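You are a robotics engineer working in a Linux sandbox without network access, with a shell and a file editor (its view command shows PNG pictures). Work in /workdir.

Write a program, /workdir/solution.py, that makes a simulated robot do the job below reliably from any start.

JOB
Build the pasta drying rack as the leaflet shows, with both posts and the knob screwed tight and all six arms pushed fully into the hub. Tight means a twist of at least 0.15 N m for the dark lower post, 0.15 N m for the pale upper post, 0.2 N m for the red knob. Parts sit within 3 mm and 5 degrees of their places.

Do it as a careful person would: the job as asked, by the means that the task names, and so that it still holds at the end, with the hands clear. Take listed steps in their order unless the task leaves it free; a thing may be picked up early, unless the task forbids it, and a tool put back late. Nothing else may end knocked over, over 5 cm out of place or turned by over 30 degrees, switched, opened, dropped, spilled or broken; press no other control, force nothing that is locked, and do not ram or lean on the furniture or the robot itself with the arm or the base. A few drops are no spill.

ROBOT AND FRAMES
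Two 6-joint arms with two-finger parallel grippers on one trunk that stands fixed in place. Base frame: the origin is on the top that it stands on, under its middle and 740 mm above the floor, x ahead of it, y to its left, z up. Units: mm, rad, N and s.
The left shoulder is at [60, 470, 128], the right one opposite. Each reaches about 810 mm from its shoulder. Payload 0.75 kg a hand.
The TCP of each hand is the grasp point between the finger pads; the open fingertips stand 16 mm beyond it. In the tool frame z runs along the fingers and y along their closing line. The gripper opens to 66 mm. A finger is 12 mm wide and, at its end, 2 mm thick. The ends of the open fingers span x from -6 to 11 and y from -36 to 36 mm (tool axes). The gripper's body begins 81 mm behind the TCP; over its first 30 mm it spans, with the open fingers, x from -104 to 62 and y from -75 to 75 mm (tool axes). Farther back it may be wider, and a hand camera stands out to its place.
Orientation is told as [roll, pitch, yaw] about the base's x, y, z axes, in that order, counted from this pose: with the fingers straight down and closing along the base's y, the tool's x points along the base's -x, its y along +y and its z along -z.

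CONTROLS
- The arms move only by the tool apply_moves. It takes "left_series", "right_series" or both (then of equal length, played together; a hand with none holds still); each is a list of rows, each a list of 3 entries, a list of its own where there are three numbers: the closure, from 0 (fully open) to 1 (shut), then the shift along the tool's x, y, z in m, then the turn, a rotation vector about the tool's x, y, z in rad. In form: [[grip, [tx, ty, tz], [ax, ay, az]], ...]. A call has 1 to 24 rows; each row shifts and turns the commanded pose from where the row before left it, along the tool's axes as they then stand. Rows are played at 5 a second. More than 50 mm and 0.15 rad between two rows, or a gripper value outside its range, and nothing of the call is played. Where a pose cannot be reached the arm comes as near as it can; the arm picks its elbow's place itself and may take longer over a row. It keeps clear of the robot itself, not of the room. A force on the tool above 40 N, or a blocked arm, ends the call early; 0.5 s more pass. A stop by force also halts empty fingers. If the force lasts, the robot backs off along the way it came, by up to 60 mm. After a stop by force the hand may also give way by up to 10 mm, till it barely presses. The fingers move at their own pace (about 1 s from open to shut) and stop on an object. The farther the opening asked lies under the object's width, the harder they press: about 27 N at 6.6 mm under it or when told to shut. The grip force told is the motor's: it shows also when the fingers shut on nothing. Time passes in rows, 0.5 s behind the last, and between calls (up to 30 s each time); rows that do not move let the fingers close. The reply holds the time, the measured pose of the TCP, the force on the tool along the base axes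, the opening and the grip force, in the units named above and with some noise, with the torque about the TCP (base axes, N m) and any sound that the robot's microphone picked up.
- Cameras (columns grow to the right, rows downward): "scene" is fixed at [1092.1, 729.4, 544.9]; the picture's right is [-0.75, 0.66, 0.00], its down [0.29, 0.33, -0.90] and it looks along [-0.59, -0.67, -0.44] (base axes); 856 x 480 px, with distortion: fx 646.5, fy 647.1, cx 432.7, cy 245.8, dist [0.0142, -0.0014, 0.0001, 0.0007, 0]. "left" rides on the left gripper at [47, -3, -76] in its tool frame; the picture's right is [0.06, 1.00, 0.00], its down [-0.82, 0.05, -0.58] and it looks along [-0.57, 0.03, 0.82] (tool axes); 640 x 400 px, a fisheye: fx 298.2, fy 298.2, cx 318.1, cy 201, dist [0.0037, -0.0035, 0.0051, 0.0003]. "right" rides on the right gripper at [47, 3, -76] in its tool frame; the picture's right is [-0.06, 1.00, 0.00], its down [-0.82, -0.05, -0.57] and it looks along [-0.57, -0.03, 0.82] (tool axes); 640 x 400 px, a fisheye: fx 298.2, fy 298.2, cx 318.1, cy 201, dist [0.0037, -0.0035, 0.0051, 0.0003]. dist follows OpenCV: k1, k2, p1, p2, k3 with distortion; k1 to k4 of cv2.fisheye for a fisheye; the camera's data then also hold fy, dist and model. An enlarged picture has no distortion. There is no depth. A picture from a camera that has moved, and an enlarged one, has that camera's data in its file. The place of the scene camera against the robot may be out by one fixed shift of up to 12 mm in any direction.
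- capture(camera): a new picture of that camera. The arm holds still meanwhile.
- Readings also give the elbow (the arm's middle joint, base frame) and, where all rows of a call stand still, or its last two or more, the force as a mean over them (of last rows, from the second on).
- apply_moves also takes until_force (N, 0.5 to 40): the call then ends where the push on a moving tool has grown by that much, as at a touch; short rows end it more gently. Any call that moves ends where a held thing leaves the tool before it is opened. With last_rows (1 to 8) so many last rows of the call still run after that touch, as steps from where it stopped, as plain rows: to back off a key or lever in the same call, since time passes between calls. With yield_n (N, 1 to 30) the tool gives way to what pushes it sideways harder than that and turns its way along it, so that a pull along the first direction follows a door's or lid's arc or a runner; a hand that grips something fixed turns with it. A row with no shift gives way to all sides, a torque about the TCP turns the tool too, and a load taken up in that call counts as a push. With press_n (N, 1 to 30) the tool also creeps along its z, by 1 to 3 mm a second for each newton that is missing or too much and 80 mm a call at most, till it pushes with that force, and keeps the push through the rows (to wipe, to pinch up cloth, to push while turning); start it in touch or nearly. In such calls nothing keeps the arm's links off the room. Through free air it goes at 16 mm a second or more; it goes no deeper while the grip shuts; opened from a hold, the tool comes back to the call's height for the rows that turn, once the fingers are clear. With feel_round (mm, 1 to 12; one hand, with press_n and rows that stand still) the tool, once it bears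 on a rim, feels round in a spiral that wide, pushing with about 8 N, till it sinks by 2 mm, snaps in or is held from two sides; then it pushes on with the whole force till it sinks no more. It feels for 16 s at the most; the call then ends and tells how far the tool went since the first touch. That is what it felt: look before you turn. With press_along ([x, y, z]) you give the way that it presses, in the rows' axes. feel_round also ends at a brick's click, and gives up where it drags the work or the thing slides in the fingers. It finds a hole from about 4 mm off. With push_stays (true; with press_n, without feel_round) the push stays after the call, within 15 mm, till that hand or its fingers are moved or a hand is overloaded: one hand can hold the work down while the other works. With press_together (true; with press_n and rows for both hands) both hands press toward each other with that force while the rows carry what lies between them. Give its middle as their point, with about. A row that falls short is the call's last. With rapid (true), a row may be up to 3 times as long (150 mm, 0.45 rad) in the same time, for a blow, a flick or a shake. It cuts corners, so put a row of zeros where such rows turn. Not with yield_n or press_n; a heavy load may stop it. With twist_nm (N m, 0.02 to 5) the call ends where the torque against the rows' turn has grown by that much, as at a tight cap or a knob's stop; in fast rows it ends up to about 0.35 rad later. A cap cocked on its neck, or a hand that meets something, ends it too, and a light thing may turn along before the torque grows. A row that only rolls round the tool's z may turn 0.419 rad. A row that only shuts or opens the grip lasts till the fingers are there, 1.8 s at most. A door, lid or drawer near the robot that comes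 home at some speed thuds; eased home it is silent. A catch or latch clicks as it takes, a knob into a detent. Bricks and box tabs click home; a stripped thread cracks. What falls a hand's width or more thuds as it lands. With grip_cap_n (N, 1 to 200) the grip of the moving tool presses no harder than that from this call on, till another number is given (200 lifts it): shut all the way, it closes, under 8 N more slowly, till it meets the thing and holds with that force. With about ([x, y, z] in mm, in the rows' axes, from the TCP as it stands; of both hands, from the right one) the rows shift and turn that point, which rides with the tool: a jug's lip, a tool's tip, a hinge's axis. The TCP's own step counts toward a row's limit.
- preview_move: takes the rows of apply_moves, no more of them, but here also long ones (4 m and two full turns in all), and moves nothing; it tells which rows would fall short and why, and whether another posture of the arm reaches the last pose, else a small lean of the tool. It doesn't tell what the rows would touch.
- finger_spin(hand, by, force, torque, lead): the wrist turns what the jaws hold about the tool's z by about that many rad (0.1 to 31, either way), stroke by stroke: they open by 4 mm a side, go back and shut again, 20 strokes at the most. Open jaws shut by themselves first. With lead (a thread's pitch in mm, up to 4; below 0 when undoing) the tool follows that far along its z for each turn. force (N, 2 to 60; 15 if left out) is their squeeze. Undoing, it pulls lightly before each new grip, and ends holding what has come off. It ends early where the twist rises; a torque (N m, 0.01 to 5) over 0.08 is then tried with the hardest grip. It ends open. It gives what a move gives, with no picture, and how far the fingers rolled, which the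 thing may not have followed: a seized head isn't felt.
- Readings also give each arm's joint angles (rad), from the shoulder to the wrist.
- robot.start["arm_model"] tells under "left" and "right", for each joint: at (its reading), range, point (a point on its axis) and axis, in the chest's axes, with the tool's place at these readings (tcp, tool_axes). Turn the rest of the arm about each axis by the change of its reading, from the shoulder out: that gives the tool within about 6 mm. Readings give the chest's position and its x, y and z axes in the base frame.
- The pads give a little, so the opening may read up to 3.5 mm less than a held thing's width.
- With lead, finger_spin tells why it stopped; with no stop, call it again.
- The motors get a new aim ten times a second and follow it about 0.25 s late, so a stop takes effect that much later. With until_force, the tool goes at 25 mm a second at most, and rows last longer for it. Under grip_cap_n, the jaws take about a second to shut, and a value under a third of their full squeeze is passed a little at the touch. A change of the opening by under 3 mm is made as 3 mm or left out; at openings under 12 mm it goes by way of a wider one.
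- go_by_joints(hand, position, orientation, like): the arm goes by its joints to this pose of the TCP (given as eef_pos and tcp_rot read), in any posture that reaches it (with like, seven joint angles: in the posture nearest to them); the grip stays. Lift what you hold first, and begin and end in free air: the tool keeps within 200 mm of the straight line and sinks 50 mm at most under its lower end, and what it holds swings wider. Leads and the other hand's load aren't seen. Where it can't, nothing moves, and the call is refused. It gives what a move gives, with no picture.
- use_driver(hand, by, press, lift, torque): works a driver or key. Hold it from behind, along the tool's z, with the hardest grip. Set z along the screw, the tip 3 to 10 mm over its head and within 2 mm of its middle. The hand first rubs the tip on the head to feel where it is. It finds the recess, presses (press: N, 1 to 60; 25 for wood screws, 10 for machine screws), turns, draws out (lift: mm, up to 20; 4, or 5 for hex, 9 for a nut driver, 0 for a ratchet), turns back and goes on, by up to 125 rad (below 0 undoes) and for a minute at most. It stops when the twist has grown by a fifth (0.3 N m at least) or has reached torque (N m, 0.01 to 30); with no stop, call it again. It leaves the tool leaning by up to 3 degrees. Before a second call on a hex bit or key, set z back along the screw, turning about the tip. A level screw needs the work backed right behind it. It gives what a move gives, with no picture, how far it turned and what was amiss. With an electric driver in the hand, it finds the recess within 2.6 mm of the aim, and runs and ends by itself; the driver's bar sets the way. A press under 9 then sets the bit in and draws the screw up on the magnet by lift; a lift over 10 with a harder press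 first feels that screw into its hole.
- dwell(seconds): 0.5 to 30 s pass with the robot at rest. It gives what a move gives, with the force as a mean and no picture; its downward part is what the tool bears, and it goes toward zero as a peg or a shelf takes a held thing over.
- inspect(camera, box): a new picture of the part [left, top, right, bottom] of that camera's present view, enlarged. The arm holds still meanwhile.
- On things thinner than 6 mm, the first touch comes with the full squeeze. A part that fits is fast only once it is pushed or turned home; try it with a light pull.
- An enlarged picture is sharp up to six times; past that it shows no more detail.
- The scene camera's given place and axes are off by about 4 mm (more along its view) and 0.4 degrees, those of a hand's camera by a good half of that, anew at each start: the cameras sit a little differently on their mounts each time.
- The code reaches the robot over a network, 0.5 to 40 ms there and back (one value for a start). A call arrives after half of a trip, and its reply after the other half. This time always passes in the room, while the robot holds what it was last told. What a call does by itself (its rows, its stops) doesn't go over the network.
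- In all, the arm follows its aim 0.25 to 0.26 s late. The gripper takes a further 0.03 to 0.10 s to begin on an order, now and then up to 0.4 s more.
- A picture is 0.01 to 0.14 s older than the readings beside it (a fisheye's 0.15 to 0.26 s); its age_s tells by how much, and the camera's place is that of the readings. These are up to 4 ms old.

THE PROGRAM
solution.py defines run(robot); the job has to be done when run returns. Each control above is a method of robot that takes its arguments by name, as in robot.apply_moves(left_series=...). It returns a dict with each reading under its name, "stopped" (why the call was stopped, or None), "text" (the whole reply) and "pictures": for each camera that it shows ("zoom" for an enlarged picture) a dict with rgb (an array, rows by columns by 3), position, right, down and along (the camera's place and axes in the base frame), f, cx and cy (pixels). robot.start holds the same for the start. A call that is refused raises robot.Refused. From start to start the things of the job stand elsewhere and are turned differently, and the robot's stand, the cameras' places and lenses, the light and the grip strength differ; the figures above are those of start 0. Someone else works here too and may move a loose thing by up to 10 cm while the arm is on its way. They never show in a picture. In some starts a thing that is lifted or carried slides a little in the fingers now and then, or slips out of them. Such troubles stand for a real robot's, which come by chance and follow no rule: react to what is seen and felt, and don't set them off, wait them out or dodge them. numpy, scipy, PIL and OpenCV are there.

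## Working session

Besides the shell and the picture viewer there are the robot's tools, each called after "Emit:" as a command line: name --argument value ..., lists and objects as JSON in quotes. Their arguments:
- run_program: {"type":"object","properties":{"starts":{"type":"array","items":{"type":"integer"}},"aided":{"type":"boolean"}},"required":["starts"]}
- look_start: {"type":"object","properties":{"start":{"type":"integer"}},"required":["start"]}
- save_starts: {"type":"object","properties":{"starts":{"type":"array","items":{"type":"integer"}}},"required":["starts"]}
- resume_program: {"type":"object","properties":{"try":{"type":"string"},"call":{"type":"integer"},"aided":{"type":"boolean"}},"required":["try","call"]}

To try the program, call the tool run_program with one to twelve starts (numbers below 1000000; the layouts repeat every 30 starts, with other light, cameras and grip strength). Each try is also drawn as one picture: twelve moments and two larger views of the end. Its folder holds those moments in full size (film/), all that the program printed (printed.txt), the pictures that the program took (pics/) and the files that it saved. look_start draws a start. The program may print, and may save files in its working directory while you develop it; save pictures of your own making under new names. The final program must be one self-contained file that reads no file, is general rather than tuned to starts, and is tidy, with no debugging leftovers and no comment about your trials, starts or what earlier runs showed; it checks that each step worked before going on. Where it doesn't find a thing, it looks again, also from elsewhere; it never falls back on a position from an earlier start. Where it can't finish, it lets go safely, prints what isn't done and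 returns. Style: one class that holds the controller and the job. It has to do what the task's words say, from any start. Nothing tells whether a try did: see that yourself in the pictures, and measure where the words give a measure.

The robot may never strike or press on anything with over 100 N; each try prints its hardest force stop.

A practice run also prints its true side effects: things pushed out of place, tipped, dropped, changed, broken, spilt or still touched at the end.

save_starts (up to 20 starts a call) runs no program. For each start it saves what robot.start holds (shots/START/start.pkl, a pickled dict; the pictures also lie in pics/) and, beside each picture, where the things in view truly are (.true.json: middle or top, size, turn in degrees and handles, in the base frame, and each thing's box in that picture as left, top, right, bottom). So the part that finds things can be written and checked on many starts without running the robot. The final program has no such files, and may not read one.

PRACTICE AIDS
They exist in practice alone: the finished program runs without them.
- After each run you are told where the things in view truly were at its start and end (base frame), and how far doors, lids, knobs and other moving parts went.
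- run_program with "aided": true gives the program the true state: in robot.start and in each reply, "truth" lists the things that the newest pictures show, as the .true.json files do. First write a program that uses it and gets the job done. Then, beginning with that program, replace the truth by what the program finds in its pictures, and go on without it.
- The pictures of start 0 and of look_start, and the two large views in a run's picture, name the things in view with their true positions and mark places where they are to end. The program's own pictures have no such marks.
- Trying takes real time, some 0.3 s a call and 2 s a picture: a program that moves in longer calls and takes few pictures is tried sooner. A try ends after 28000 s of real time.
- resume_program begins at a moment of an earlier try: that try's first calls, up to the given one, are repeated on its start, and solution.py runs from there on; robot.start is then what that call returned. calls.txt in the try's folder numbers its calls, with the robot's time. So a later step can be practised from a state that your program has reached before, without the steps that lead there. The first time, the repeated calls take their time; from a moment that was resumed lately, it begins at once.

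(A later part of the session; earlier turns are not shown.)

```bash
cd /workdir; cat src/d_fit.py src/e_arm.py src/f_grasps.py
```

```text
# ---------------------------------------------------------------- what is known, and how surely

def make_belief():
    """A Kalman filter over links. A link is a pose (six unknowns, along its own axes) or an arm (twelve: a lasting
    and a wandering error of each joint's reading). Cameras and parts are placed by chains of links."""
    return Record(links=[], covariance=np.zeros((0, 0)))


def link(at, belief=None, arm=None):
    item = Record(at=at.copy(), belief=belief, arm=arm, errors=np.zeros(12))
    if belief is not None:
        first, size = len(belief.covariance), 12 if arm else 6
        item.index = slice(first, first + size)
        belief.links.append(item)
        belief.covariance = np.pad(belief.covariance, (0, size))
    return item


def chained(links):
    t = np.eye(4)
    for item in links:
        t = t @ item.at
    return t


def blur(item, shift, tilt, axes=np.eye(3), about=None):
    """Makes a link less sure by a shift (mm) and a tilt (degrees); axes and about are in the link's parent frame."""
    r = item.at[:3, :3].T @ axes
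    lever = np.zeros(3) if about is None else -apply(inv(item.at), about)
    turns = r * rad(tilt)
    factor = np.block([[r * shift, np.cross(turns.T, lever).T], [np.zeros((3, 3)), turns]])
    item.belief.covariance[item.index, item.index] += factor @ factor.T


def reset(item, at):
    """Gives a link a new pose, and drops all that was known of it."""
    item.at = at.copy()
    item.belief.covariance[item.index] = 0
    item.belief.covariance[:, item.index] = 0


def place_tool(item):
    item.at = forward(item.arm, item.arm.q + item.errors[:6] + item.errors[6:])


def let_wander(item, keep):
    """Keeps only that share of what was known about an arm's wandering errors."""
    part, covariance = slice(item.index.start + 6, item.index.stop), item.belief.covariance
    item.errors[6:] *= keep
    covariance[part] *= keep
    covariance[:, part] *= keep
    covariance[part, part] += np.diag((1 - keep ** 2) * JOINT_WANDER ** 2)
    place_tool(item)


def snapshot(belief):
    return [(item.at.copy(), item.errors.copy()) for item in belief.links], belief.covariance.copy()


def restore(belief, state, drift=None):
    """Sets the belief back to a snapshot, or to that far from it."""
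    belief.covariance = state[1].copy()
    for item, (at, errors) in zip(belief.links, state[0]):
        d = np.zeros(12) if drift is None else drift[item.index]
        if item.arm:
            item.errors = errors + d
            place_tool(item)
        else:
            item.at = at @ pose(d[:3], turn(d[3:6]))


def sensitivity(belief, links, points, directions):
    """How far points that ride on a chain of links move along the directions, for each unknown."""
    rows, t = np.zeros((len(points), len(belief.covariance))), np.eye(4)
    for item in links:
        t = t @ item.at
        if item.belief is belief:
            twist = np.hstack([directions, np.cross(points - t[:3, 3], directions)])
            if item.arm:
                rows[:, item.index] = np.tile(twist @ jacobian(item.arm, item.arm.q + item.errors[:6]), 2)
            else:
                rows[:, item.index] = (twist.reshape(-1, 2, 3) @ t[:3, :3]).reshape(-1, 6)
    return rows


def spread(belief, links, others, point, directions=np.eye(3)):
    """The largest standard deviation (mm) of a point on one chain of links against another chain."""
    points = np.tile(point, (len(directions), 1))
    rows = sensitivity(belief, links, points, directions) - sensitivity(belief, others, points, directions)
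    return float(np.sqrt(max(np.linalg.eigvalsh(rows @ belief.covariance @ rows.T)[-1], 0.0)))


# ---------------------------------------------------------------- fitting outlines to pictures

def visible_outline(view, body, bodies, spacing=5.0):
    camera = chained(view.links)
    eye = camera[:3, 3]
    if unit(middle(body) - eye) @ camera[:3, 2] < 0.1:
        return None
    scale = view.focal[0] / max(norm(middle(body) - eye), 40.0)
    edge = outline(body.kind, apply(inv(body.at), eye), max(spacing / scale, bound(body.kind) / 45))
    world = apply(body.at, edge.point)
    pixel = project(view, camera, world)
    keep = in_picture(view, pixel, 4) & (unit(world - eye) @ camera[:3, 2] > 0.3)
    bodies = [] if body.kind == "finger" else bodies
    keep[keep] = ~hidden(world[keep], eye, bodies)
    if keep.sum() < 6:
        return None
    world, pixel = world[keep], pixel[keep]
    along, out = (project(view, camera, world + 0.05 * d[keep] @ body.at[:3, :3].T) - pixel
                  for d in (edge.tangent, edge.outward))
    along = unit(along)
    normal = np.column_stack([along[:, 1], -along[:, 0]])
    normal *= np.where((normal * out).sum(1) < 0, -1, 1)[:, None]
    beside = world + unit(edge.outward[keep]) @ body.at[:3, :3].T * 1.2
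    backed = hidden(eye + (beside - eye) * 3, eye, [b for b in bodies if COLOUR_OF[b.kind] == COLOUR_OF[body.kind]])
    return Record(view=view, body=body, point=edge.point[keep], pixel=pixel, along=along, normal=normal, scale=scale,
                  rim=edge.rim[keep] & ~backed, material=edge.material[keep], share=keep.mean())


def material_chance(view, materials, pixels):
    result = np.full(pixels.shape[:-1], 0.5, np.float32)
    for name in set(materials) - {"steel"}:
        result[materials == name] = sample(view.chance[name], pixels[materials == name])
    return result


def pixel_rows(belief, seen, normal):
    """The outline's pixels as the belief now has them, and how far each unknown moves them along the normals."""
    camera = chained(seen.view.links)
    world = apply(chained(seen.body.links), seen.point)
    local = apply(inv(camera), world)
    pixel = to_pixels(seen.view, local)
    slope = np.column_stack([((to_pixels(seen.view, local + 0.01 * e) - pixel) * normal).sum(1) / 0.01
                             for e in np.eye(3)]) @ camera[:3, :3].T
    return pixel, sensitivity(belief, seen.body.links, world, slope) - sensitivity(belief, seen.view.links, world, slope)


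def thinned(seen, count):
    """At most about count points of an outline's rim, with the rarer directions favoured."""
    use = np.flatnonzero(seen.rim & (seen.material != "steel"))
    if len(use) > count:
        crowd = (np.abs(seen.normal[use] @ seen.normal[use].T) > 0.9).sum(1) ** -0.5
        use = use[np.unique(np.searchsorted(np.cumsum(crowd), (np.arange(count) + 0.5) / count * crowd.sum()))]
    return Record(view=seen.view, body=seen.body, scale=seen.scale, point=seen.point[use], normal=seen.normal[use],
                  material=seen.material[use])


def search(belief, group):
    """Tries many states of the belief, along the few directions in which it leaves the outlines of one view most in
    doubt, for the one that best lays them on their colours. Returns that as rough matches, and how good it is."""
    group = [seen for seen in (thinned(seen, max(24, 110 // len(group))) for seen in group) if len(seen.point) >= 6]
    if not group:
        return [], 0.0
    parts = [[pixel_rows(belief, seen, axis) for axis in np.eye(2)] for seen in group]
    pixel = np.vstack([across[0] for across, _ in parts])
    rows = np.vstack([np.stack([across[1], down[1]], 1) for across, down in parts]).reshape(2 * len(pixel), -1)
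    sizes, modes = np.linalg.eigh(rows @ belief.covariance @ rows.T)
    modes = (modes[:, -5:] * np.sqrt(np.maximum(sizes[-5:], 0))).T.reshape(5, -1, 2)
    doubt = np.sqrt((modes ** 2).sum((0, 2)).mean())
    if doubt < 1.5:
        return [], 0.0
    normal, material = (np.concatenate([getattr(seen, name) for seen in group]) for name in ("normal", "material"))
    thickness = np.concatenate([np.full(len(seen.point), THICKNESS[seen.body.kind] * seen.scale) for seen in group])
    chance = np.random.default_rng(0)
    tried = np.zeros((1, 5))
    for width, count in ((1.4, int(np.clip(12 * doubt ** 2, 200, 2500))), (0.4, 400), (0.15, 250), (0.05, 150)):
        tried = np.vstack([tried, tried[np.arange(count) % len(tried)] + chance.normal(0, width, (count, 5))])
        at = pixel[:, None] + np.tensordot(tried, modes, 1).swapaxes(0, 1)
        depth = (normal * np.clip(np.minimum(0.5 * width * doubt, thickness), 1.5, None)[:, None])[:, None]
        gain = material_chance(group[0].view, material, at - depth) - material_chance(group[0].view, material, at + depth)
        score = gain.mean(0) - 0.003 * (tried ** 2).sum(1)
        tried = tried[np.argsort(-score)[:max(2, int(12 * width))]]
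    targets = np.split(pixel + np.tensordot(tried[0], modes, 1), np.cumsum([len(seen.point) for seen in group])[:-1])
    matches = []
    for seen, target in zip(group, targets):
        noise = np.hypot(1.5, 0.12 * doubt)
        matches += [Record(view=seen.view, body=seen.body, point=seen.point, target=target, slack=4 * doubt + 6,
                           normal=np.tile(axis, (len(target), 1)), weight=np.full(len(target), 2 / len(pixel) / noise ** 2))
                    for axis in np.eye(2)]
    return (matches if score.max() > 0.1 else []), float(score.max())


def find_edges(seen, span):
    """For each outline point the offset along its normal to the likeliest edge, and how sure that is."""
    steps = np.arange(-span - 4, span + 4.01, 0.5)
    line = seen.pixel[:, None] + seen.normal[:, None] * steps[:, None]
    tones = sum(sample(seen.view.tones, line + seen.along[:, None] * k) for k in (-1.5, 0, 1.5)) / 3
    own = material_chance(seen.view, seen.material, line)
    slope = norm(tones[:, 9:-7] - tones[:, 7:-9], axis=2)
    within, beyond = ((own[:, a:a + slope.shape[1]] + own[:, b:b + slope.shape[1]]) / 2 for a, b in ((1, 4), (12, 15)))
    covered, glare = (sample(image, line[:, 3:3 + slope.shape[1]]) * (seen.body.kind != "finger")
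                      for image in (seen.view.chance["black"], seen.view.glare))
    within = np.maximum(within, 0.4 * glare * (seen.material == "pale")[:, None])
    beyond = np.where(seen.rim[:, None], 1 - 0.6 * beyond, 0.3 + 0.7 * beyond)
    offsets = steps[8:-8]
    quality = slope ** 2 / (slope ** 2 + 0.035 ** 2) * np.minimum(0.15 + 1.5 * within, 1) * beyond * (1 - 0.8 * covered)
    quality[:, 1:-1] *= (slope[:, 1:-1] >= slope[:, 2:]) & (slope[:, 1:-1] >= slope[:, :-2])
    quality[:, [0, -1]] = 0
    pick = np.clip((quality * slope ** 0.3 * np.exp(-(offsets / span) ** 2)).argmax(1), 1, len(offsets) - 2)
    rows = np.arange(len(pick))
    left, mid, right = (slope[rows, pick + k] for k in (-1, 0, 1))
    refined = np.clip(0.25 * (right - left) / np.maximum(2 * mid - left - right, 1e-6), -0.25, 0.25)
    return offsets[pick] + refined, quality[rows, pick] * np.where(seen.material == "steel", 0.5, 1.0)


def solve(belief, prior, drift, matches, rounds=3):
    """Moves the links so that outline points meet their edges (robust Gauss-Newton); returns their drift."""
    for _ in range(rounds):
        information, pull = np.zeros_like(prior[1]), np.zeros(len(drift))
        for seen in matches:
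            pixel, rows = pixel_rows(belief, seen, seen.normal)
            miss = ((seen.target - pixel) * seen.normal).sum(1)
            weight = seen.weight / (1 + (miss / seen.slack) ** 2) ** 2
            information += rows.T @ (rows * weight[:, None])
            pull += rows.T @ (weight * miss)
        posterior = np.linalg.solve(np.eye(len(drift)) + prior[1] @ information, prior[1])
        drift = posterior @ (pull + information @ drift)
        restore(belief, prior, drift)
        belief.covariance = (posterior + posterior.T) / 2
    return drift


def fit(belief, views, bodies, others=(), spans=(3.0, 1.6, 0.8, 0.4, 0.0)):
    """Updates the belief from the bodies' outlines in the views. Each body gets its support: how many of its
    outline's points were found, and how many lay open to view. The others only hide things."""
    everything = list(bodies) + [b for b in others if b not in bodies]

    def outlines():
        for body in everything:
            body.at = chained(body.links)
        found = (visible_outline(view, body, everything) for view in views for body in bodies)
        return [seen for seen in found if seen is not None]

    prior, drift, rough = snapshot(belief), np.zeros(len(belief.covariance)), []
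    for together in (True, False, False) if len(bodies) > 1 else (False, False):
        found = outlines()
        groups = [[seen for seen in found if seen.view is view] for view in views] if together else [[s] for s in found]
        fresh = [match for group in groups if group for match in search(belief, group)[0]]
        rough = [old for old in rough if not any(m.view is old.view and m.body is old.body for m in fresh)] + fresh
        if fresh:
            drift = solve(belief, prior, drift, rough)
        for item in (body.links[-1] for body in bodies if together and body.links[-1].belief is belief):
            belief.covariance[item.index, item.index] += prior[1][item.index, item.index]
    for level, span in enumerate(spans):
        matches = outlines()
        for seen in matches:
            reach = np.ceil(min(max(span * seen.scale, 1 + len(spans) - level), 16.0))
            seen.offset, seen.quality = find_edges(seen, reach)
            seen.target = seen.pixel + seen.normal * seen.offset[:, None]
            noise = np.hypot(0.3, ROUGHNESS.get(seen.body.kind, 0.1) * seen.scale) + 0.25 * (reach - 2)
            seen.slack = max(0.8 * reach, 2.5 * noise)
            seen.weight = seen.quality * min(1.0, 30 / len(seen.pixel)) / noise ** 2
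        drift = solve(belief, prior, drift, matches)
    for body in everything:
        body.at = chained(body.links)
    for body in bodies:
        body.support = np.zeros((len(views), 2))
    for seen in matches:
        pixel = project(seen.view, chained(seen.view.links), apply(seen.body.at, seen.point))
        miss = ((seen.target - pixel) * seen.normal).sum(1)
        good = (seen.quality > 0.3) & (np.abs(miss) < max(1.3, (0.3 + ROUGHNESS.get(seen.body.kind, 0.1)) * seen.scale))
        open_to_view = (sample(seen.view.chance["black"], pixel - 3 * seen.normal) < 0.5) | (seen.body.kind == "finger")
        index = [view is seen.view for view in views].index(True)
        seen.body.support[index] = good.sum(), ((open_to_view & seen.rim & (seen.material != "steel")) | good).sum()


def confirmed(body):
    """Whether at least one view of the last fit bore the body out."""
    good, shown = body.support.T
    return bool(((good >= 14) & (good > 0.6 * shown)).any())

# ---------------------------------------------------------------- the arms' kinematics

JOINTS = [0, 1, 3, 4, 5, 6]
JOINT_ERROR, JOINT_WANDER = rad([1.0, 1.0, 1.2, 2.5, 2.5, 3.0]), rad([0.08, 0.12, 0.15, 0.2, 0.2, 0.2])


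def about_y(a):
    c, s, o = np.cos(a), np.sin(a), np.zeros_like(a)
    return np.stack([c, o, s, o, o + 1, o, -s, o, c], -1).reshape(np.shape(a) + (3, 3))


def about_z(a):
    c, s, o = np.cos(a), np.sin(a), np.zeros_like(a)
    return np.stack([c, -s, o, s, c, o, o, o, o + 1], -1).reshape(np.shape(a) + (3, 3))


def make_arm(name, start):
    """Link lengths and conventions of one arm; joint angles are kept with the right arm's signs."""
    told = start["arm_model"][name]
    point, side = np.array(told["point"]), -np.sign(told["axis"][0][2])
    sign = np.array([-side, 1, 1, -side, 1, -side])
    upper = point[3] - point[1]
    return Record(name=name, side=side, sign=sign, leaflet=None, shoulder=point[1] + start["chest position"],
                  upper=norm(upper), fore=norm(point[5] - point[3]), hand=norm(told["tcp"] - point[5]),
                  lean=np.arctan2(upper @ heading(sign[0] * told["at"][0]), upper[2]) - told["at"][1],
                  limits=np.sort(np.array(told["range"])[JOINTS] * sign[:, None], axis=1))


def skeleton(arm, q):
    """Elbow, wrist and tool pose at the joint angles q."""
    waist = about_z(q[0])
    elbow = arm.shoulder + waist @ about_y(q[1] + arm.lean)[:, 2] * arm.upper
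    forearm = waist @ about_y(q[1] + q[2])
    wrist = elbow + forearm[:, 2] * arm.fore
    axes = forearm @ about_z(q[3]) @ about_y(q[4]) @ about_z(q[5])
    return elbow, wrist, pose(wrist + axes[:, 2] * arm.hand, axes)


def forward(arm, q):
    return skeleton(arm, q)[2]


def jacobian(arm, q):
    """Shift and turn of the tool (base axes) per radian of each joint."""
    elbow, wrist, tool = skeleton(arm, q)
    across = about_z(q[0])[:, 1]
    axes = np.array([EZ, across, across, unit(wrist - elbow), (tool[:3, :3] @ about_z(-q[5]))[:, 1], tool[:3, 2]])
    origins = np.array([arm.shoulder, arm.shoulder, elbow, wrist, wrist, wrist])
    return np.vstack([np.cross(axes, tool[:3, 3] - origins).T, axes.T])


def inverse(arm, tools):
    """Joint angles (elbow up, wrist bent down) for tool poses, and by how many mm the wrist could reach farther."""
    d = tools[..., :3, 3] - tools[..., :3, 2] * arm.hand - arm.shoulder
    reach = norm(d, axis=-1)
    waist = np.arctan2(d[..., 1], d[..., 0])
    at_shoulder = np.arccos(np.clip((arm.upper ** 2 + reach ** 2 - arm.fore ** 2) / (2 * arm.upper * reach), -1, 1))
    bend = np.arccos(np.clip((reach ** 2 - arm.upper ** 2 - arm.fore ** 2) / (2 * arm.upper * arm.fore), -1, 1))
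    shoulder = np.arccos(d[..., 2] / reach) - at_shoulder - arm.lean
    elbow = bend + arm.lean
    r = np.swapaxes(about_z(waist) @ about_y(shoulder + elbow), -1, -2) @ tools[..., :3, :3]
    q = np.stack([waist, shoulder, elbow, np.arctan2(r[..., 1, 2], r[..., 0, 2]), np.arccos(np.clip(r[..., 2, 2], -1, 1)),
                  np.arctan2(r[..., 2, 1], -r[..., 2, 0])], -1)
    return q, arm.upper + arm.fore - reach


# Balls that fill the arm: link (upper arm, forearm, wrist), share of its length, offset to the side, radius.
BONES = np.array([(0, s, side, 20) for s in np.linspace(0.2, 1, 11) for side in (-33, 0, 33)]
                 + [(1, s, side * np.interp(s, (0.2, 0.65), (33, 5)), 20) for s in np.linspace(0.08, 0.56, 7) for side in (-1, 0, 1)]
                 + [(1, s, 0, 31) for s in np.linspace(0.64, 1, 5)] + [(2, s, 0, 40) for s in (0.33, 0.66, 1)])
BONE_RADII = BONES[:, 3]


def bones(arm, q, tools):
    waist = about_z(q[..., 0])
    elbow = arm.shoulder + (waist @ about_y(q[..., 1] + arm.lean))[..., 2] * arm.upper
    joints = np.stack([arm.shoulder + 0 * elbow, elbow, *(tools[..., :3, 3] - tools[..., :3, 2] * d for d in (arm.hand, 120))], -2)
    index, share = BONES[:, 0].astype(int), BONES[:, 1:2]
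    return joints[..., index, :] * (1 - share) + joints[..., index + 1, :] * share + waist[..., None, :, 1] * BONES[:, 2:3]


def joints_for(arm, tools):
    """The readings at which the tool truly has these poses, and how awkward each is (infinite if out of reach)."""
    true, spare = inverse(arm, tools)
    q = true - arm.joints.errors[:6] - arm.joints.errors[6:]
    room = np.minimum(q - arm.limits[:, 0], arm.limits[:, 1] - q).min(-1)
    bend = q[..., 4]
    cost = (np.exp(-np.maximum(spare, 0) / 20) * 3 + np.exp(-np.maximum(room, 0) / 0.2) * 2 + 0.25 * q[..., 3] ** 2
            + 0.05 * q[..., 5] ** 2 + np.exp((0.25 - bend) / 0.2) * 2)
    cost = np.where((spare > 2.5) & (room > 0.05) & (bend > 0.25), cost, np.inf)
    near = np.isfinite(cost)
    if arm.leaflet is not None:
        gap = (distance(arm.leaflet, bones(arm, true[near], tools[near])) - BONE_RADII).min(-1)
        cost[near] += np.where(gap > 5, 2 * np.exp(-np.maximum(gap, 0) / 12), np.inf)
    return q, cost


def true_pose(arm, q):
    return forward(arm, q + arm.joints.errors[:6] + arm.joints.errors[6:])


def box_points(low, high, step=18.0):
    axes = [np.linspace(a, b, int(np.ceil((b - a) / step)) + 1) for a, b in zip(low, high)]
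    grid = np.stack(np.meshgrid(*axes), -1).reshape(-1, 3)
    return grid[(np.isclose(grid, low) | np.isclose(grid, high)).any(1)]


def finger_points():
    """Points over one finger, with y counted from its pad."""
    levels = [(z, *(np.interp(z, FINGER_SECTIONS[:, 0], FINGER_SECTIONS[:, k]) for k in (1, 2, 3)))
              for z in (15, 10, 4, -3, -11, -20, -30, -42, -56)]
    return np.unique(np.vstack([box_points((low, 0, z), (high, thick, z), 14.0) for z, low, high, thick in levels]), axis=0)


FINGER = finger_points()
HOUSING = np.vstack([box_points((-30, -72, -105), (30, 72, -72)), box_points((30, -20, -92), (62, 20, -66)),
                     box_points((-104, -25, -135), (-40, 25, -85))])


def arm_points(arm, q, opening):
    """Points over the arm and its hand, and the room (mm) that each needs round it."""
    q = q + arm.joints.errors[:6] + arm.joints.errors[6:]
    tool, finger = forward(arm, q), FINGER + EY * opening / 2
    points = np.vstack([apply(tool, np.vstack([finger, finger * [1, -1, 1], HOUSING])), bones(arm, q, tool)])
    return points, np.r_[np.zeros(2 * len(finger)), np.full(len(HOUSING), 7.0), BONE_RADII]

# ---------------------------------------------------------------- ways of holding the parts

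# Where a part is gripped: height on its axis, width there, angles between the hand and that axis (degrees), and how far
# toward the fingertips the axis may pass (mm).
SLANTS = (25, 35, 45, 55, 65)
GRIPS = {
    "foot": [(33.5, 8, (10, 20, 30, 40, 50, 57, 63), (8, 11))],
    "dark": [(96, 32, (0,), (0,)), (60, 29, SLANTS[1:] + (80, 100, 120), (0, 6, 10))],
    "pale": [(111, 12, (0,) + SLANTS, (2, 7, 11)), (44, 24, (55, 65, 75, 90, 105, 120), (2, 7, 11))],
    "knob": [(22, 34, (0,), (0,)), (23, 34, SLANTS + (80, 100), (0, 5, 9)), (6, 24, (115, 125, 135, 145), (9, 11))],
    "hub": [(33.5, 30, (0, 15, 25, 35, 45, 55), (11,)), (13, 60, (125, 140, 155), (3,))],
    "arm": [(along, 12, (70,) if along > 0 else (110,), (1, 6, 11, 13.5)) for along in (-14, 14)],
}
PAD_X, STEPS = 3.0, 48


def grasps(body):
    """Tool poses in the part's frame, with their widths and costs."""
    up, found = body.at[2, :3], []
    for height, width, angles, depths in GRIPS[body.kind]:
        for angle in angles:
            if width == 2 * HUB_FLAT:
                arounds = rad(np.arange(30, 390, 60))
            elif abs(up[2]) < 0.9 and angle:
                arounds = azimuth(up) + rad(np.arange(-30, 31, 7.5))
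            else:
                arounds = rad(np.arange(0, 360, 15))
            for around in arounds:
                z = -np.cos(rad(angle)) * EZ - np.sin(rad(angle)) * heading(around)
                for y in (heading(around + np.pi / 2), heading(around - np.pi / 2))[:2 if angle else 1]:
                    axes = np.column_stack([np.cross(y, z), y, z])
                    if z @ up < -0.42 and abs(y @ up) < 0.4 and (body.kind != "arm" or axes[2, 0] * height > 0):
                        found += [(pose(EZ * height - axes @ [PAD_X * (angle > 0), 0, depth], axes), width,
                                   0.06 * (depth - depths[0]) + 3 * abs(y @ up) + 1.5 * (1 + z @ up)) for depth in depths]
    return found


def backed(tools, length):
    """The poses drawn back along the fingers."""
    return tools @ pose(-EZ * length)


def lifted(tools, height):
    return pose(EZ * height) @ tools


def spun(at, count=24):
    """A pose turned about its own z in even steps."""
    return np.array([at @ pose(r=turn(EZ * 2 * np.pi * k / count)) for k in range(count)])


def cone(tilt, count=STEPS):
    """Tool poses that grip an upright axis at the origin with that tilt: clockwise from above, for both ways up."""
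    z = np.array([np.sin(rad(tilt)), 0, -np.cos(rad(tilt))])
    first = [pose(r=np.column_stack([np.cross(y, z), y, z])) @ pose([-PAD_X * (tilt > 0), 0, -3]) for y in (EY, -EY)]
    return np.array([[pose(r=turn(-EZ * 2 * np.pi * k / count)) @ tool for k in range(count)] for tool in first])


TILTS = np.array([0, 8, 16, 24, 32, 40, 48, 56])
CONES = np.array([cone(tilt) for tilt in TILTS])
# On the finished rack: the height of each part's underside, and of the stud's tip that it goes onto.
SEATS = {"dark": (24.0, 37.0), "pale": (124.0, 137.0), "hub": (214.0, 261.0), "knob": (250.0, 261.0)}
# Where a part is gripped for screwing it: height on it and width.
COLLARS = {"dark": (96.0, 32.0), "pale": (89.0, 30.0), "knob": (23.0, 34.0)}
# How far over its seat a part comes to rest before it is screwed down.
THREADS = {"dark": 5.6, "pale": 5.6, "hub": 0.0, "knob": 8.1}
PITCH = 1.25


def seat_poses(kind):
    """The poses, in the foot's frame, in which a part may be set on the rack. The hub's holes face the two hands."""
    angles = [40 + 60 * k + off for k in range(6) for off in (-12, 0, 12)] if kind == "hub" else np.arange(0, 360, 7.5)
    return np.array([pose(EZ * (SEATS[kind][0] + THREADS[kind]), turn(EZ * rad(a))) for a in angles])


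def ease_at(arm, points):
    """How awkward the handiest grip of an upright axis is at each of the points."""
    tools = np.array([pose(p) for p in points])[:, None, None, None] @ CONES[:, :, ::3]
    return (joints_for(arm, tools)[1].min((2, 3)) + (TILTS / 32) ** 2).min(1)


# The spot on the side of the shut fingers that pushes on a wooden arm's end, and the force (N) that drives it home.
PUSHER, PUSH = np.array([-5.2, 0.0, 1.0]), 30
# The spot between the pads that grips a wooden arm on the rack, and how far from the hub's axis it does so.
PINCH, PINCH_REACH = np.array([PAD_X, 0.0, 2.0]), 115.0
# The bearing of the hole that the left hand fills; rolls about a wooden arm's axis, of itself and (degrees) of the hand.
FACING, TWIST_STEP = rad(100), rad(27)
ROLLS, LEANS = rad(np.arange(-180, 180, 3)), np.arange(-60, 61, 10)
```

```bash
cd /workdir; cat src/k_robot.py src/l_look.py
```

```text
# ---------------------------------------------------------------- the controller and the job

FULL_OPENING = 66.0
FRICTION_BAND, SAG = rad([0.1, 0.95, 0.35, 0.1, 0.22, 0.1]), rad([0, -1.0, -0.2, 0, -0.1, 0])
STIFFNESS = np.array([190, 190, 190, 90, 90, 30]) * 1000.0


class RackBuilder:
    """A step that cannot be done raises RuntimeError with the reason."""

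    def __init__(self, robot):
        self.robot, self.belief = robot, make_belief()
        self.parts, self.fixtures, self.spokes, self.rise = [], [], {}, 0.0
        self.arms = self.left, self.right = [make_arm(name, robot.start) for name in ("left", "right")]
        for arm, other in zip(self.arms, self.arms[::-1]):
            arm.other, arm.load, arm.asked, arm.sent = other, None, FULL_OPENING, FULL_OPENING
            arm.lead = SAG.copy()
            arm.joints = link(np.eye(4), self.belief, arm)
            self.belief.covariance[arm.joints.index, arm.joints.index] = np.diag(np.r_[JOINT_ERROR, JOINT_WANDER] ** 2)
        self.note_readings(robot.start)
        self.scene = self.make_camera("scene", [], np.eye(4), 9.0, 0.4)
        for arm in self.arms:
            arm.aim, arm.last_seen = arm.q.copy(), arm.q.copy()
            arm.camera = self.make_camera(arm.name, [arm.joints], arm.read, 2.5, 0.25)
        things = [part(kind, link(np.eye(4), self.belief))
                  for kind in ["foot", "dark", "pale", "hub", "knob", "leaflet"] + ["tray"] * 2 + ["arm"] * 6]
        self.foot, self.dark, self.pale, self.hub, self.knob, self.leaflet = things[:6]
        self.trays, self.dowels, self.rack = things[6:8], things[8:], [self.foot]

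    # ------------------------------------------------------------ talking to the robot

    def call(self, name, **arguments):
        try:
            reply = getattr(self.robot, name)(**arguments)
        except self.robot.Refused as refusal:
            raise RuntimeError(f"the robot refused a step ({refusal})") from refusal
        if "left_eef_pos" in reply:
            self.note_readings(reply)
        return reply

    def note_readings(self, reply):
        """The joint angles are told coarsely, so they are refined from the told pose of the tool."""
        for arm in self.arms:
            axes = Rotation.from_euler("xyz", reply[arm.name + "_tcp_rot"]).as_matrix() @ DOWN
            arm.read = pose(reply[arm.name + "_eef_pos"], axes)
            q = np.array(reply[arm.name + "_joint angles"])[JOINTS] * arm.sign
            slope, coarse = jacobian(arm, q), forward(arm, q)
            weight = np.r_[np.full(3, 1 / 0.15), np.full(3, 1 / 0.0006)]
            miss = np.r_[arm.read[:3, 3] - coarse[:3, 3], rotvec(axes @ coarse[:3, :3].T)]
            rows = slope * weight[:, None]
            arm.q = q + np.linalg.solve(rows.T @ rows + np.eye(6) / 0.0005 ** 2, rows.T @ (miss * weight))
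            arm.force = np.array(reply.get(arm.name + "_mean force", reply[arm.name + "_ft_force"]))
            arm.torque = np.array(reply[arm.name + "_torque"])
            arm.opening, arm.squeeze = reply[arm.name + "_opening"], reply[arm.name + "_grasp_force"]
            place_tool(arm.joints)
        self.place_parts()

    def place_parts(self):
        for body in self.parts + self.fixtures:
            body.at = chained(body.links)

    def play(self, paths, **options):
        """Plays a row for each set of joint aims in paths, a list of (arm, aims), once the fingers have the opening
        asked of them; returns why it stopped, or None."""
        if any(arm.asked != arm.sent and np.any(path[0] != arm.aim) for arm, path in paths):
            paths = [(arm, [arm.aim, *path]) for arm, path in paths]
        count = max(len(path) for _, path in paths)
        paths = [(arm, list(path) + [path[-1]] * (count - len(path))) for arm, path in paths]
        for first in range(0, count, 24):
            series = {}
            for arm, path in paths:
                rows, before = [], forward(arm, arm.aim)
                for q in path[first:first + 24]:
                    after = forward(arm, q)
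                    step = inv(before) @ after
                    rows.append([1 - arm.asked / FULL_OPENING, (step[:3, 3] / 1000).tolist(), rotvec(step).tolist()])
                    before, arm.aim = after, np.array(q)
                series[arm.name + "_series"], arm.sent = rows, arm.asked
            reply = self.call("apply_moves", **series, **options)
            if reply["stopped"]:
                for arm, _ in paths:
                    arm.aim = arm.q.copy()
                return reply["stopped"]
            for arm, _ in paths:
                if np.abs(arm.aim - arm.q).max() > 0.2 or f"{arm.name} hand out of reach" in reply["text"]:
                    self.take_bearings(arm)
                    return "the arm did not follow its aim"
        return None

    def set_fingers(self, arm, opening):
        arm.asked = float(np.clip(opening, 0, FULL_OPENING))
        self.play([(arm, [arm.aim])])

    def take_bearings(self, arm):
        """Gives the arm an absolute aim, since rows only count from the last one."""
        aim = arm.q + arm.lead
        tool = forward(arm, aim)
        self.call("go_by_joints", hand=arm.name, position=tool[:3, 3].tolist(),
                  orientation=Rotation.from_matrix(tool[:3, :3] @ DOWN).as_euler("xyz").tolist(),
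                  like=np.insert(aim * arm.sign, 2, 0.0).tolist())
        arm.aim = aim

    # ------------------------------------------------------------ moving soft joints exactly

    @staticmethod
    def paced(arm, q, waypoints, stride):
        """Joint angles from q through the waypoints, at most stride mm apart and within a row's turn."""
        rows = []
        for goal in waypoints:
            tools = [forward(arm, q + (goal - q) * s) for s in np.linspace(0, 1, 5)]
            shift = max(norm(b[:3, 3] - a[:3, 3]) for a, b in zip(tools, tools[1:])) * 4
            angle = max(norm(rotvec(inv(a) @ b)) for a, b in zip(tools, tools[1:])) * 4
            n = int(max(1, np.ceil(shift / stride), np.ceil(angle / min(0.144, stride / 100))))
            rows += [q + (goal - q) * (i + 1) / n for i in range(n)]
            q = goal
        return rows

    def glide(self, moves, stride=30.0, **options):
        """Takes the readings through waypoints, given as a list of (arm, waypoints). Each joint's aim leads it by its
        friction, and by an offset that is learnt from where the joints come to rest."""
        paths, lessons = [], []
        for arm, waypoints in moves:
            aims, q, way = [], arm.q, np.zeros(6)
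            for goal in self.paced(arm, q, waypoints, stride):
                way = np.where(np.abs(goal - q) > 2e-4, np.sign(goal - q), way)
                aims.append(goal + arm.lead + way * FRICTION_BAND)
                q = goal
            paths.append((arm, self.paced(arm, arm.aim, aims, 45.0) + [aims[-1]] * 2
                          + [aims[-1] - 0.7 * way * FRICTION_BAND]))
            lessons.append((arm, q, np.abs(way) * np.where(np.abs(q - arm.q) > 0.05, 0.6, 0.45)))
        stopped = self.play(paths, **options)
        for arm, goal, gain in lessons if not stopped else ():
            arm.lead = arm.lead + gain * np.clip(goal - arm.q, -0.02, 0.02)
        return stopped

    def settle(self, arm, tool, within=0.9, point=(0, 0, 0)):
        """Corrects the arm till a point of the tool lies within so many mm of its goal, with the tool about true.
        As each joint that moves adds some scatter, only those that matter are moved."""
        marks = point + np.array([np.zeros(3), -50 * EZ, 30 * EX])
        goal = self.solved(arm, tool)
        for attempt in range(8):
            misses = apply(tool, marks) - apply(arm.joints.at, marks)
            miss = max(norm(misses[0]), 1.4 * norm(misses[1:] - misses[0], axis=1).max())
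            if miss < within or attempt == 7:
                return miss
            slope = jacobian(arm, arm.q)
            slope[:3] += np.cross(slope[3:].T, arm.joints.at[:3, :3] @ point).T
            slope[3:] *= 70
            wanted, best = slope @ (goal - arm.q), None
            for chosen in (np.flatnonzero([mask >> j & 1 for j in range(6)]) for mask in range(1, 64)):
                step = np.zeros(6)
                step[chosen] = np.linalg.lstsq(slope[:, chosen], wanted, rcond=None)[0]
                cost = norm(slope @ step - wanted) ** 2 + 0.04 * len(chosen) + (norm(arm.q + step - goal) / 0.02) ** 2
                best = (cost, step) if best is None or cost < best[0] else best
            if self.glide([(arm, [arm.q + best[1]])], 10.0):
                raise RuntimeError(f"the {arm.name} arm was stopped")

    @staticmethod
    def solved(arm, tool):
        q, cost = joints_for(arm, tool)
        if not np.isfinite(cost).all():
            raise RuntimeError(f"the {arm.name} arm cannot reach its goal")
        return q

    def line(self, arm, tool):
        """Joint waypoints that take the tool straight to a pose."""
        start = arm.joints.at
        count = int(norm(tool[:3, 3] - start[:3, 3]) / 8 + norm(rotvec(inv(start) @ tool)) / 0.08) + 1
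        return list(self.solved(arm, np.array([blend(start, tool, (i + 1) / count) for i in range(count)])))

    def relax(self, arm):
        """Lets the arm stop pressing on what it touches."""
        self.glide([(arm, [arm.q])])

    def exert(self, efforts):
        """Each arm, given as (arm, tool, force), keeps to the line through a tool pose and pushes along it."""
        paths = []
        for arm, tool, force in efforts:
            way = unit(force)
            goal = self.solved(arm, shifted(tool, way * (way @ (arm.joints.at - tool)[:3, 3])))
            slope = jacobian(arm, goal)
            onward = np.clip(np.linalg.solve(slope, np.r_[way, 0, 0, 0]) / 0.0005, -1, 1)
            arm.lead = arm.lead + 0.4 * np.clip(goal - arm.q, -0.02, 0.02)
            aim = goal + arm.lead + onward * FRICTION_BAND + force @ slope[:3] / STIFFNESS
            paths.append((arm, list(np.linspace(arm.aim, aim, 4)[1:]) + [aim] * 2))
        return self.play(paths)

    def slide(self, arm, tool, stride=10.0, within=None, point=(0, 0, 0)):
        if self.glide([(arm, self.line(arm, tool))], stride):
            raise RuntimeError(f"the {arm.name} arm was stopped")
        if within:
            self.settle(arm, tool, within, point)

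    # ------------------------------------------------------------ keeping clear of things

    def clearances(self, arm, postures, opening=None, load=None, without=(), beside=None):
        """For each posture the least room (mm) that the arm and its load, given as (kind, hold), have. The other arm
        counts as it stands, or in all the postures given as beside."""
        clouds, margins = zip(*(arm_points(arm, q, arm.opening if opening is None else opening) for q in postures))
        points, margin = np.array(clouds), margins[0]
        if load is not None:
            carried = apply(load[1], skin(load[0]))
            points = np.concatenate([points, [apply(true_pose(arm, q), carried) for q in postures]], axis=1)
            margin = np.r_[margin, np.zeros(len(carried))]
        room = points[..., 2].copy()
        for body in self.parts + self.fixtures:
            if body is not arm.load and body not in without:
                near = norm(points - middle(body), axis=-1) < bound(body.kind) + 90
                room[near] = np.minimum(room[near], distance(body, points[near]))
        others, other_margins = zip(*(arm_points(arm.other, q, arm.other.opening if beside is None else 54)
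                                      for q in ([arm.other.q] if beside is None else beside)))
        others, other_margin = np.vstack(others), np.concatenate(other_margins)
        for radius in np.unique(other_margin):
            room = np.minimum(room, cKDTree(others[other_margin == radius]).query(points, distance_upper_bound=110)[0] - radius - 3)
        return (room - margin).min(1)

    @staticmethod
    def raised(arm, q, height, inward=0.0):
        """The posture with the tool that much higher, and drawn in as far as the arm's reach demands; or q itself."""
        _, wrist, tool = skeleton(arm, q)
        for step in np.arange(inward, norm((wrist - arm.shoulder)[:2]) - 150, 15) if height else ():
            higher, spare = inverse(arm, shifted(tool, EZ * height - heading(q[0]) * step))
            if spare > 6:
                higher[3::2] = q[3::2] + wrap(higher[3::2] - q[3::2])
                return np.clip(higher, arm.limits[:, 0] + 0.06, arm.limits[:, 1] - 0.06)
        return q

    def way_out(self, arm, q, opening, load, room):
        """Postures from q straight back along the fingers or up, as far as that leads into freer air."""
        tool, best = true_pose(arm, q), (-np.inf, [q])
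        for way in (-tool[:3, 2], unit(EZ - tool[:3, 2]), EZ)[::-1 if load else 1]:
            postures, costs = joints_for(arm, np.array([shifted(tool, way * length) for length in range(12, 121, 12)]))
            postures = [q, *postures[np.isfinite(np.cumsum(costs)) & (np.abs(postures - q).max(1) < 1.0)]]
            gaps = self.clearances(arm, postures, opening, load)
            gaps = np.minimum(gaps, room)[:np.argmin(np.r_[gaps > min(gaps[0], 4) - 1, False])]
            if gaps.max() > best[0]:
                best = (gaps.max(), postures[:gaps.argmax() + 1])
            if best[0] == room:
                break
        return best[1]

    def route(self, arm, goal, room=16.0):
        """Joint waypoints to the goal that keep clear of everything, or None."""
        load = arm.load and (arm.load.kind, arm.load.links[-1].at)
        opening = arm.opening if load else arm.asked
        out, back = (self.way_out(arm, q, opening, load, room) for q in (arm.q, goal))
        start, end = out[-1], back[-1]
        at_ends, places = self.clearances(arm, [start, end], opening, load), [forward(arm, q)[:3, 3] for q in (start, end)]

        def advance(q, waypoints, slack=1.5):
            """The last free posture on the way from q through the waypoints, and whether that is the way's end."""
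            postures = self.paced(arm, q, waypoints, 14.0)
            for some in (postures[first:first + 8] for first in range(0, len(postures), 8)):
                gone = norm(np.array([forward(arm, p)[:3, 3] for p in some])[:, None] - places, axis=2)
                needed = np.minimum(room, (at_ends + 0.1 * gone).min(1)) - slack
                free = self.clearances(arm, some, opening, load) > np.maximum(needed, min(at_ends.min() - 1.5, 5))
                if not free.all():
                    return [q, *some][free.argmin()], False
                q = some[-1]
            return q, True

        lifts = [(0, 0), (40, 0), (90, 0), (160, 0), (60, 90), (230, 40), (150, 150)]
        for first, last in sorted(((a, b) for a in lifts for b in lifts), key=lambda pair: sum(pair[0]) + sum(pair[1])):
            way = [self.raised(arm, start, *first), self.raised(arm, end, *last), end]
            way = [q for q, before in zip(way, [start] + way) if np.abs(q - before).max() > 1e-5] or [end]
            if advance(start, way)[1]:
                break
        else:
            way = self.explore(arm, start, end, lambda q, target: advance(q, [target], 7.0))
        return way and out[1:] + way + back[-2::-1]

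    def explore(self, arm, start, end, advance):
        """Joint waypoints to the end, from two trees of random steps that grow toward each other; or None."""
        low = np.maximum(arm.limits[:, 0] + 0.06, [-1.6, -4, arm.lean + 0.19, -4, 0.25, -4])
        high = np.minimum(arm.limits[:, 1] - 0.06, [1.6, 4, 4, 4, 4, 4])
        trees, chance = ([[start]], [[end]]), np.random.default_rng(int(1e5 * norm(arm.q)))

        def grow(tree, target):
            way = min(tree, key=lambda branch: norm((branch[-1] - target) * [3, 3, 2, 1, 1, 0.6]))
            q, arrived = advance(way[-1], target)
            tree += [way + [q]] if q is not way[-1] else []
            return way + [q], arrived

        for count in range(1500):
            own, other = trees[::1 if count % 2 else -1]
            near = own[chance.integers(len(own))][-1]
            near = near + (self.home(arm) - near) * chance.random() ** 3
            branch = grow(own, np.clip(near + chance.normal(0, chance.choice([0.05, 0.15, 0.4]), 6), low, high))[0]
            second, met = grow(other, branch[-1])
            if met:
                rest, way = (branch + second[-2::-1])[::1 if count % 2 else -1], [start]
                while len(rest) > 1:
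                    rest = rest[next((i for i in range(len(rest) - 1, 1, -1) if advance(rest[0], rest[i])[1]), 1):]
                    way.append(rest[0])
                return way[1:]
        return None

    def travel(self, arm, goal, room=16.0):
        way = self.route(arm, goal, room)
        if way is None:
            raise RuntimeError(f"the {arm.name} arm finds no free way")
        if self.glide([(arm, way)], 25.0 if arm.load else 36.0):
            raise RuntimeError(f"the {arm.name} arm was stopped on its way")

    @staticmethod
    def home(arm):
        return inverse(arm, pose([290, 520 * arm.side, 250], turn(-EY * rad(10)) @ DOWN))[0]

    def park(self, arm):
        if np.abs(arm.q - self.home(arm)).max() > 0.08:
            self.travel(arm, self.home(arm))

    # ------------------------------------------------------------ looking

    def make_camera(self, name, carriers, carrier_pose, shift, tilt):
        lens = make_view(self.robot.start["pictures"][name])
        mount = link(inv(carrier_pose) @ lens.told, self.belief)
        blur(mount, shift, tilt)
        return Record(name=name, links=carriers + [mount], lens=lens, table=table_colour(lens))

    def picture(self, camera, points=None, border=6.0):
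        """A camera's whole picture, or an enlarged one of the points with a border (mm); None if they are out of it."""
        if points is None:
            view = make_view(self.call("capture", camera=camera.name)["pictures"][camera.name])
            if camera.table is None:
                camera.table = table_colour(view)
        else:
            box = self.box_round(camera, points, border)
            if box is None:
                return None
            view = make_view(self.call("inspect", camera=camera.name, box=box)["pictures"]["zoom"])
        view.links = camera.links
        return read_picture(view, self.scene.table if camera.table is None else camera.table)

    @staticmethod
    def box_round(camera, points, border):
        lens, at = camera.lens, chained(camera.links)
        pixels = project(lens, at, points)
        shown = in_picture(lens, pixels) & (unit(points - at[:3, 3]) @ at[:3, 2] > 0.55)
        if shown.mean() < 0.15:
            return None
        size = np.array(lens.rgb.shape[1::-1], float)
        low, high = pixels[shown].min(0), pixels[shown].max(0)
        extent = high - low + 2 * border * lens.focal / np.median(norm(points[shown] - at[:3, 3], axis=1))
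        if lens.model == "fisheye":
            extent = np.full(2, np.clip(extent.max(), 100, 340))
        else:
            extent = size * np.clip((extent / size).max(), 1 / 6, 1)
        corner = np.clip((low + high - extent) / 2, 0, size - extent)
        return np.r_[corner, corner + extent].round().astype(int).tolist()

    def look(self, bodies, views):
        """Fits the bodies to the views, leaving out those that the views contradict; returns those that were seen."""
        for arm in self.arms:
            let_wander(arm.joints, 0.95 * np.exp(-norm((arm.q - arm.last_seen) * [1, 1, 1, 1, 1, 0.3]) / 0.7))
            arm.last_seen = arm.q.copy()
        for camera in (self.scene, self.left.camera, self.right.camera):
            blur(camera.links[-1], 0.04, 0.005)
        views, bodies = [view for view in views if view is not None], list(bodies)
        state = snapshot(self.belief)
        while bodies and views:
            fit(self.belief, views, bodies, self.parts + self.fixtures + self.fingers(self.left) + self.fingers(self.right))
            doubted = [b for b in bodies if not confirmed(b) and b.support[:, 1].max() >= 14]
            if not doubted:
                return [b for b in bodies if confirmed(b)]
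            worst = min(doubted, key=lambda b: b.support[:, 0].sum() / (b.support[:, 1].sum() + 40))
            bodies.remove(worst)
            restore(self.belief, state)
            self.place_parts()
        return []

    def sees(self, body, views, with_them=()):
        return body in self.look([body, *with_them], views)

    @staticmethod
    def fingers(arm):
        return [part("finger", arm.joints, link(pose([0, side * arm.opening / 2, 0], np.diag([1, side, 1])))) for side in (-1, 1)]

    def calibrate_mount(self, arm):
        """The fingertips in the hand's own picture tell where its camera sits."""
        fingers = self.fingers(arm)
        tips = np.vstack([apply(finger.at, FINGERTIP) for finger in fingers])
        return len(self.look(fingers, [self.picture(arm.camera, tips)])) == 2

    def find(self, body, swept, others=(), tries=8):
        """Seeks a thing wherever it may rest in the swept views; the other views help to check it."""
        self.forget(body)
        known, views = self.parts + self.fixtures, [view for view in [*swept, *others] if view is not None]
        state, best = snapshot(self.belief), (0.0, None)
        for at in guesses([view for view in swept if view is not None], body.kind, known, tries):
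            reset(body.links[0], at)
            body.at = at
            allow_for_rest(body, 10.0)
            fit(self.belief, views, [body], known)
            good, shown = body.support.sum(0)
            gain, points = np.sum([colour_gain(view, body, known) for view in views], axis=0)
            score = good / (shown + 10) * gain / (points + 10)
            free = all(distance(other, middle(body)) > 2 for other in known if other.kind != "tray" or body.kind == "tray")
            if confirmed(body) and free and good > 0.5 * shown and score > max(best[0], 0.35):
                best = (score, snapshot(self.belief))
            restore(self.belief, state)
            self.place_parts()
        if best[1] is not None:
            restore(self.belief, best[1])
            self.remember(body)
        body.score = best[0]
        return best[1] is not None

    def remember(self, body):
        (self.parts if body.kind in NAMES else self.fixtures).append(body)
        self.place_parts()

    def forget(self, body):
        body.links = body.links[-1:]
        self.parts, self.fixtures = ([b for b in things if b is not body] for things in (self.parts, self.fixtures))

    def knows(self, body):
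        return body in self.parts + self.fixtures

    def lookouts(self, arm):
        """Postures from which a hand's camera overlooks its half of the table."""
        places = [(340, 420, 250, 0, -10), (410, 300, 235, -60, -12), (500, 470, 220, -120, 12), (400, 400, 215, 45, 0)]
        return [inverse(arm, pose([x, y * arm.side, z], turn(EZ * rad(yaw * arm.side)) @ turn(EY * rad(pitch)) @ DOWN))[0]
                for x, y, z, yaw, pitch in places]

    def far_views(self):
        """The scene camera's enlarged pictures of the whole table."""
        return [self.picture(self.scene, np.array([[x, y, z] for x in (300, 690) for y in stretch for z in (0, 110)], float))
                for stretch in ((130, 480), (-170, 170), (-480, -130))]

    def survey(self):
        """Finds everything on the table. Seeing the same things from all sides also tells each arm's errors."""
        for arm in self.arms:
            self.take_bearings(arm)
            self.calibrate_mount(arm)
            self.park(arm)
        whole, far = self.picture(self.scene), self.far_views()
        landmarks = [self.foot, *self.trays, self.leaflet]
        for body in landmarks:
            self.find(body, [whole], far)
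        for arm in self.arms:
            for index, q in enumerate(self.lookouts(arm)):
                self.travel(arm, q)
                view = self.picture(arm.camera)
                trays = [b for b in self.trays if self.knows(b) and b.at[1, 3] * arm.side > 0]
                self.look(trays + [b for b in self.parts if index > 0 and (b.kind != "arm" or index > 1)], [view])
                for body in landmarks[:3] + [self.dark, self.hub, self.knob, self.pale] * (index > 0):
                    if not self.knows(body):
                        self.find(body, [view], far)
                for tray in trays * (index == 1):
                    self.lay_dowels(tray, [view, *far])
            self.park(arm)
        if self.find(self.leaflet, [whole], far):
            self.left.leaflet = self.right.leaflet = self.leaflet

    def lay_dowels(self, tray, views):
        """Expects a wooden arm in each of a tray's cradles."""
        dowels = [b for b in self.dowels if not self.knows(b)][:3]
        for x, dowel in zip(CRADLES_X, dowels):
            reset(dowel.links[0], pose([x, 0, CRADLE_Z], frame(EY, EZ)))
            blur(dowel.links[0], (1.0, 5.0, 0.3), (0.2, 0.2, 0.7))
            dowel.links = tray.links + dowel.links
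            self.remember(dowel)
        self.look(dowels, views)
```

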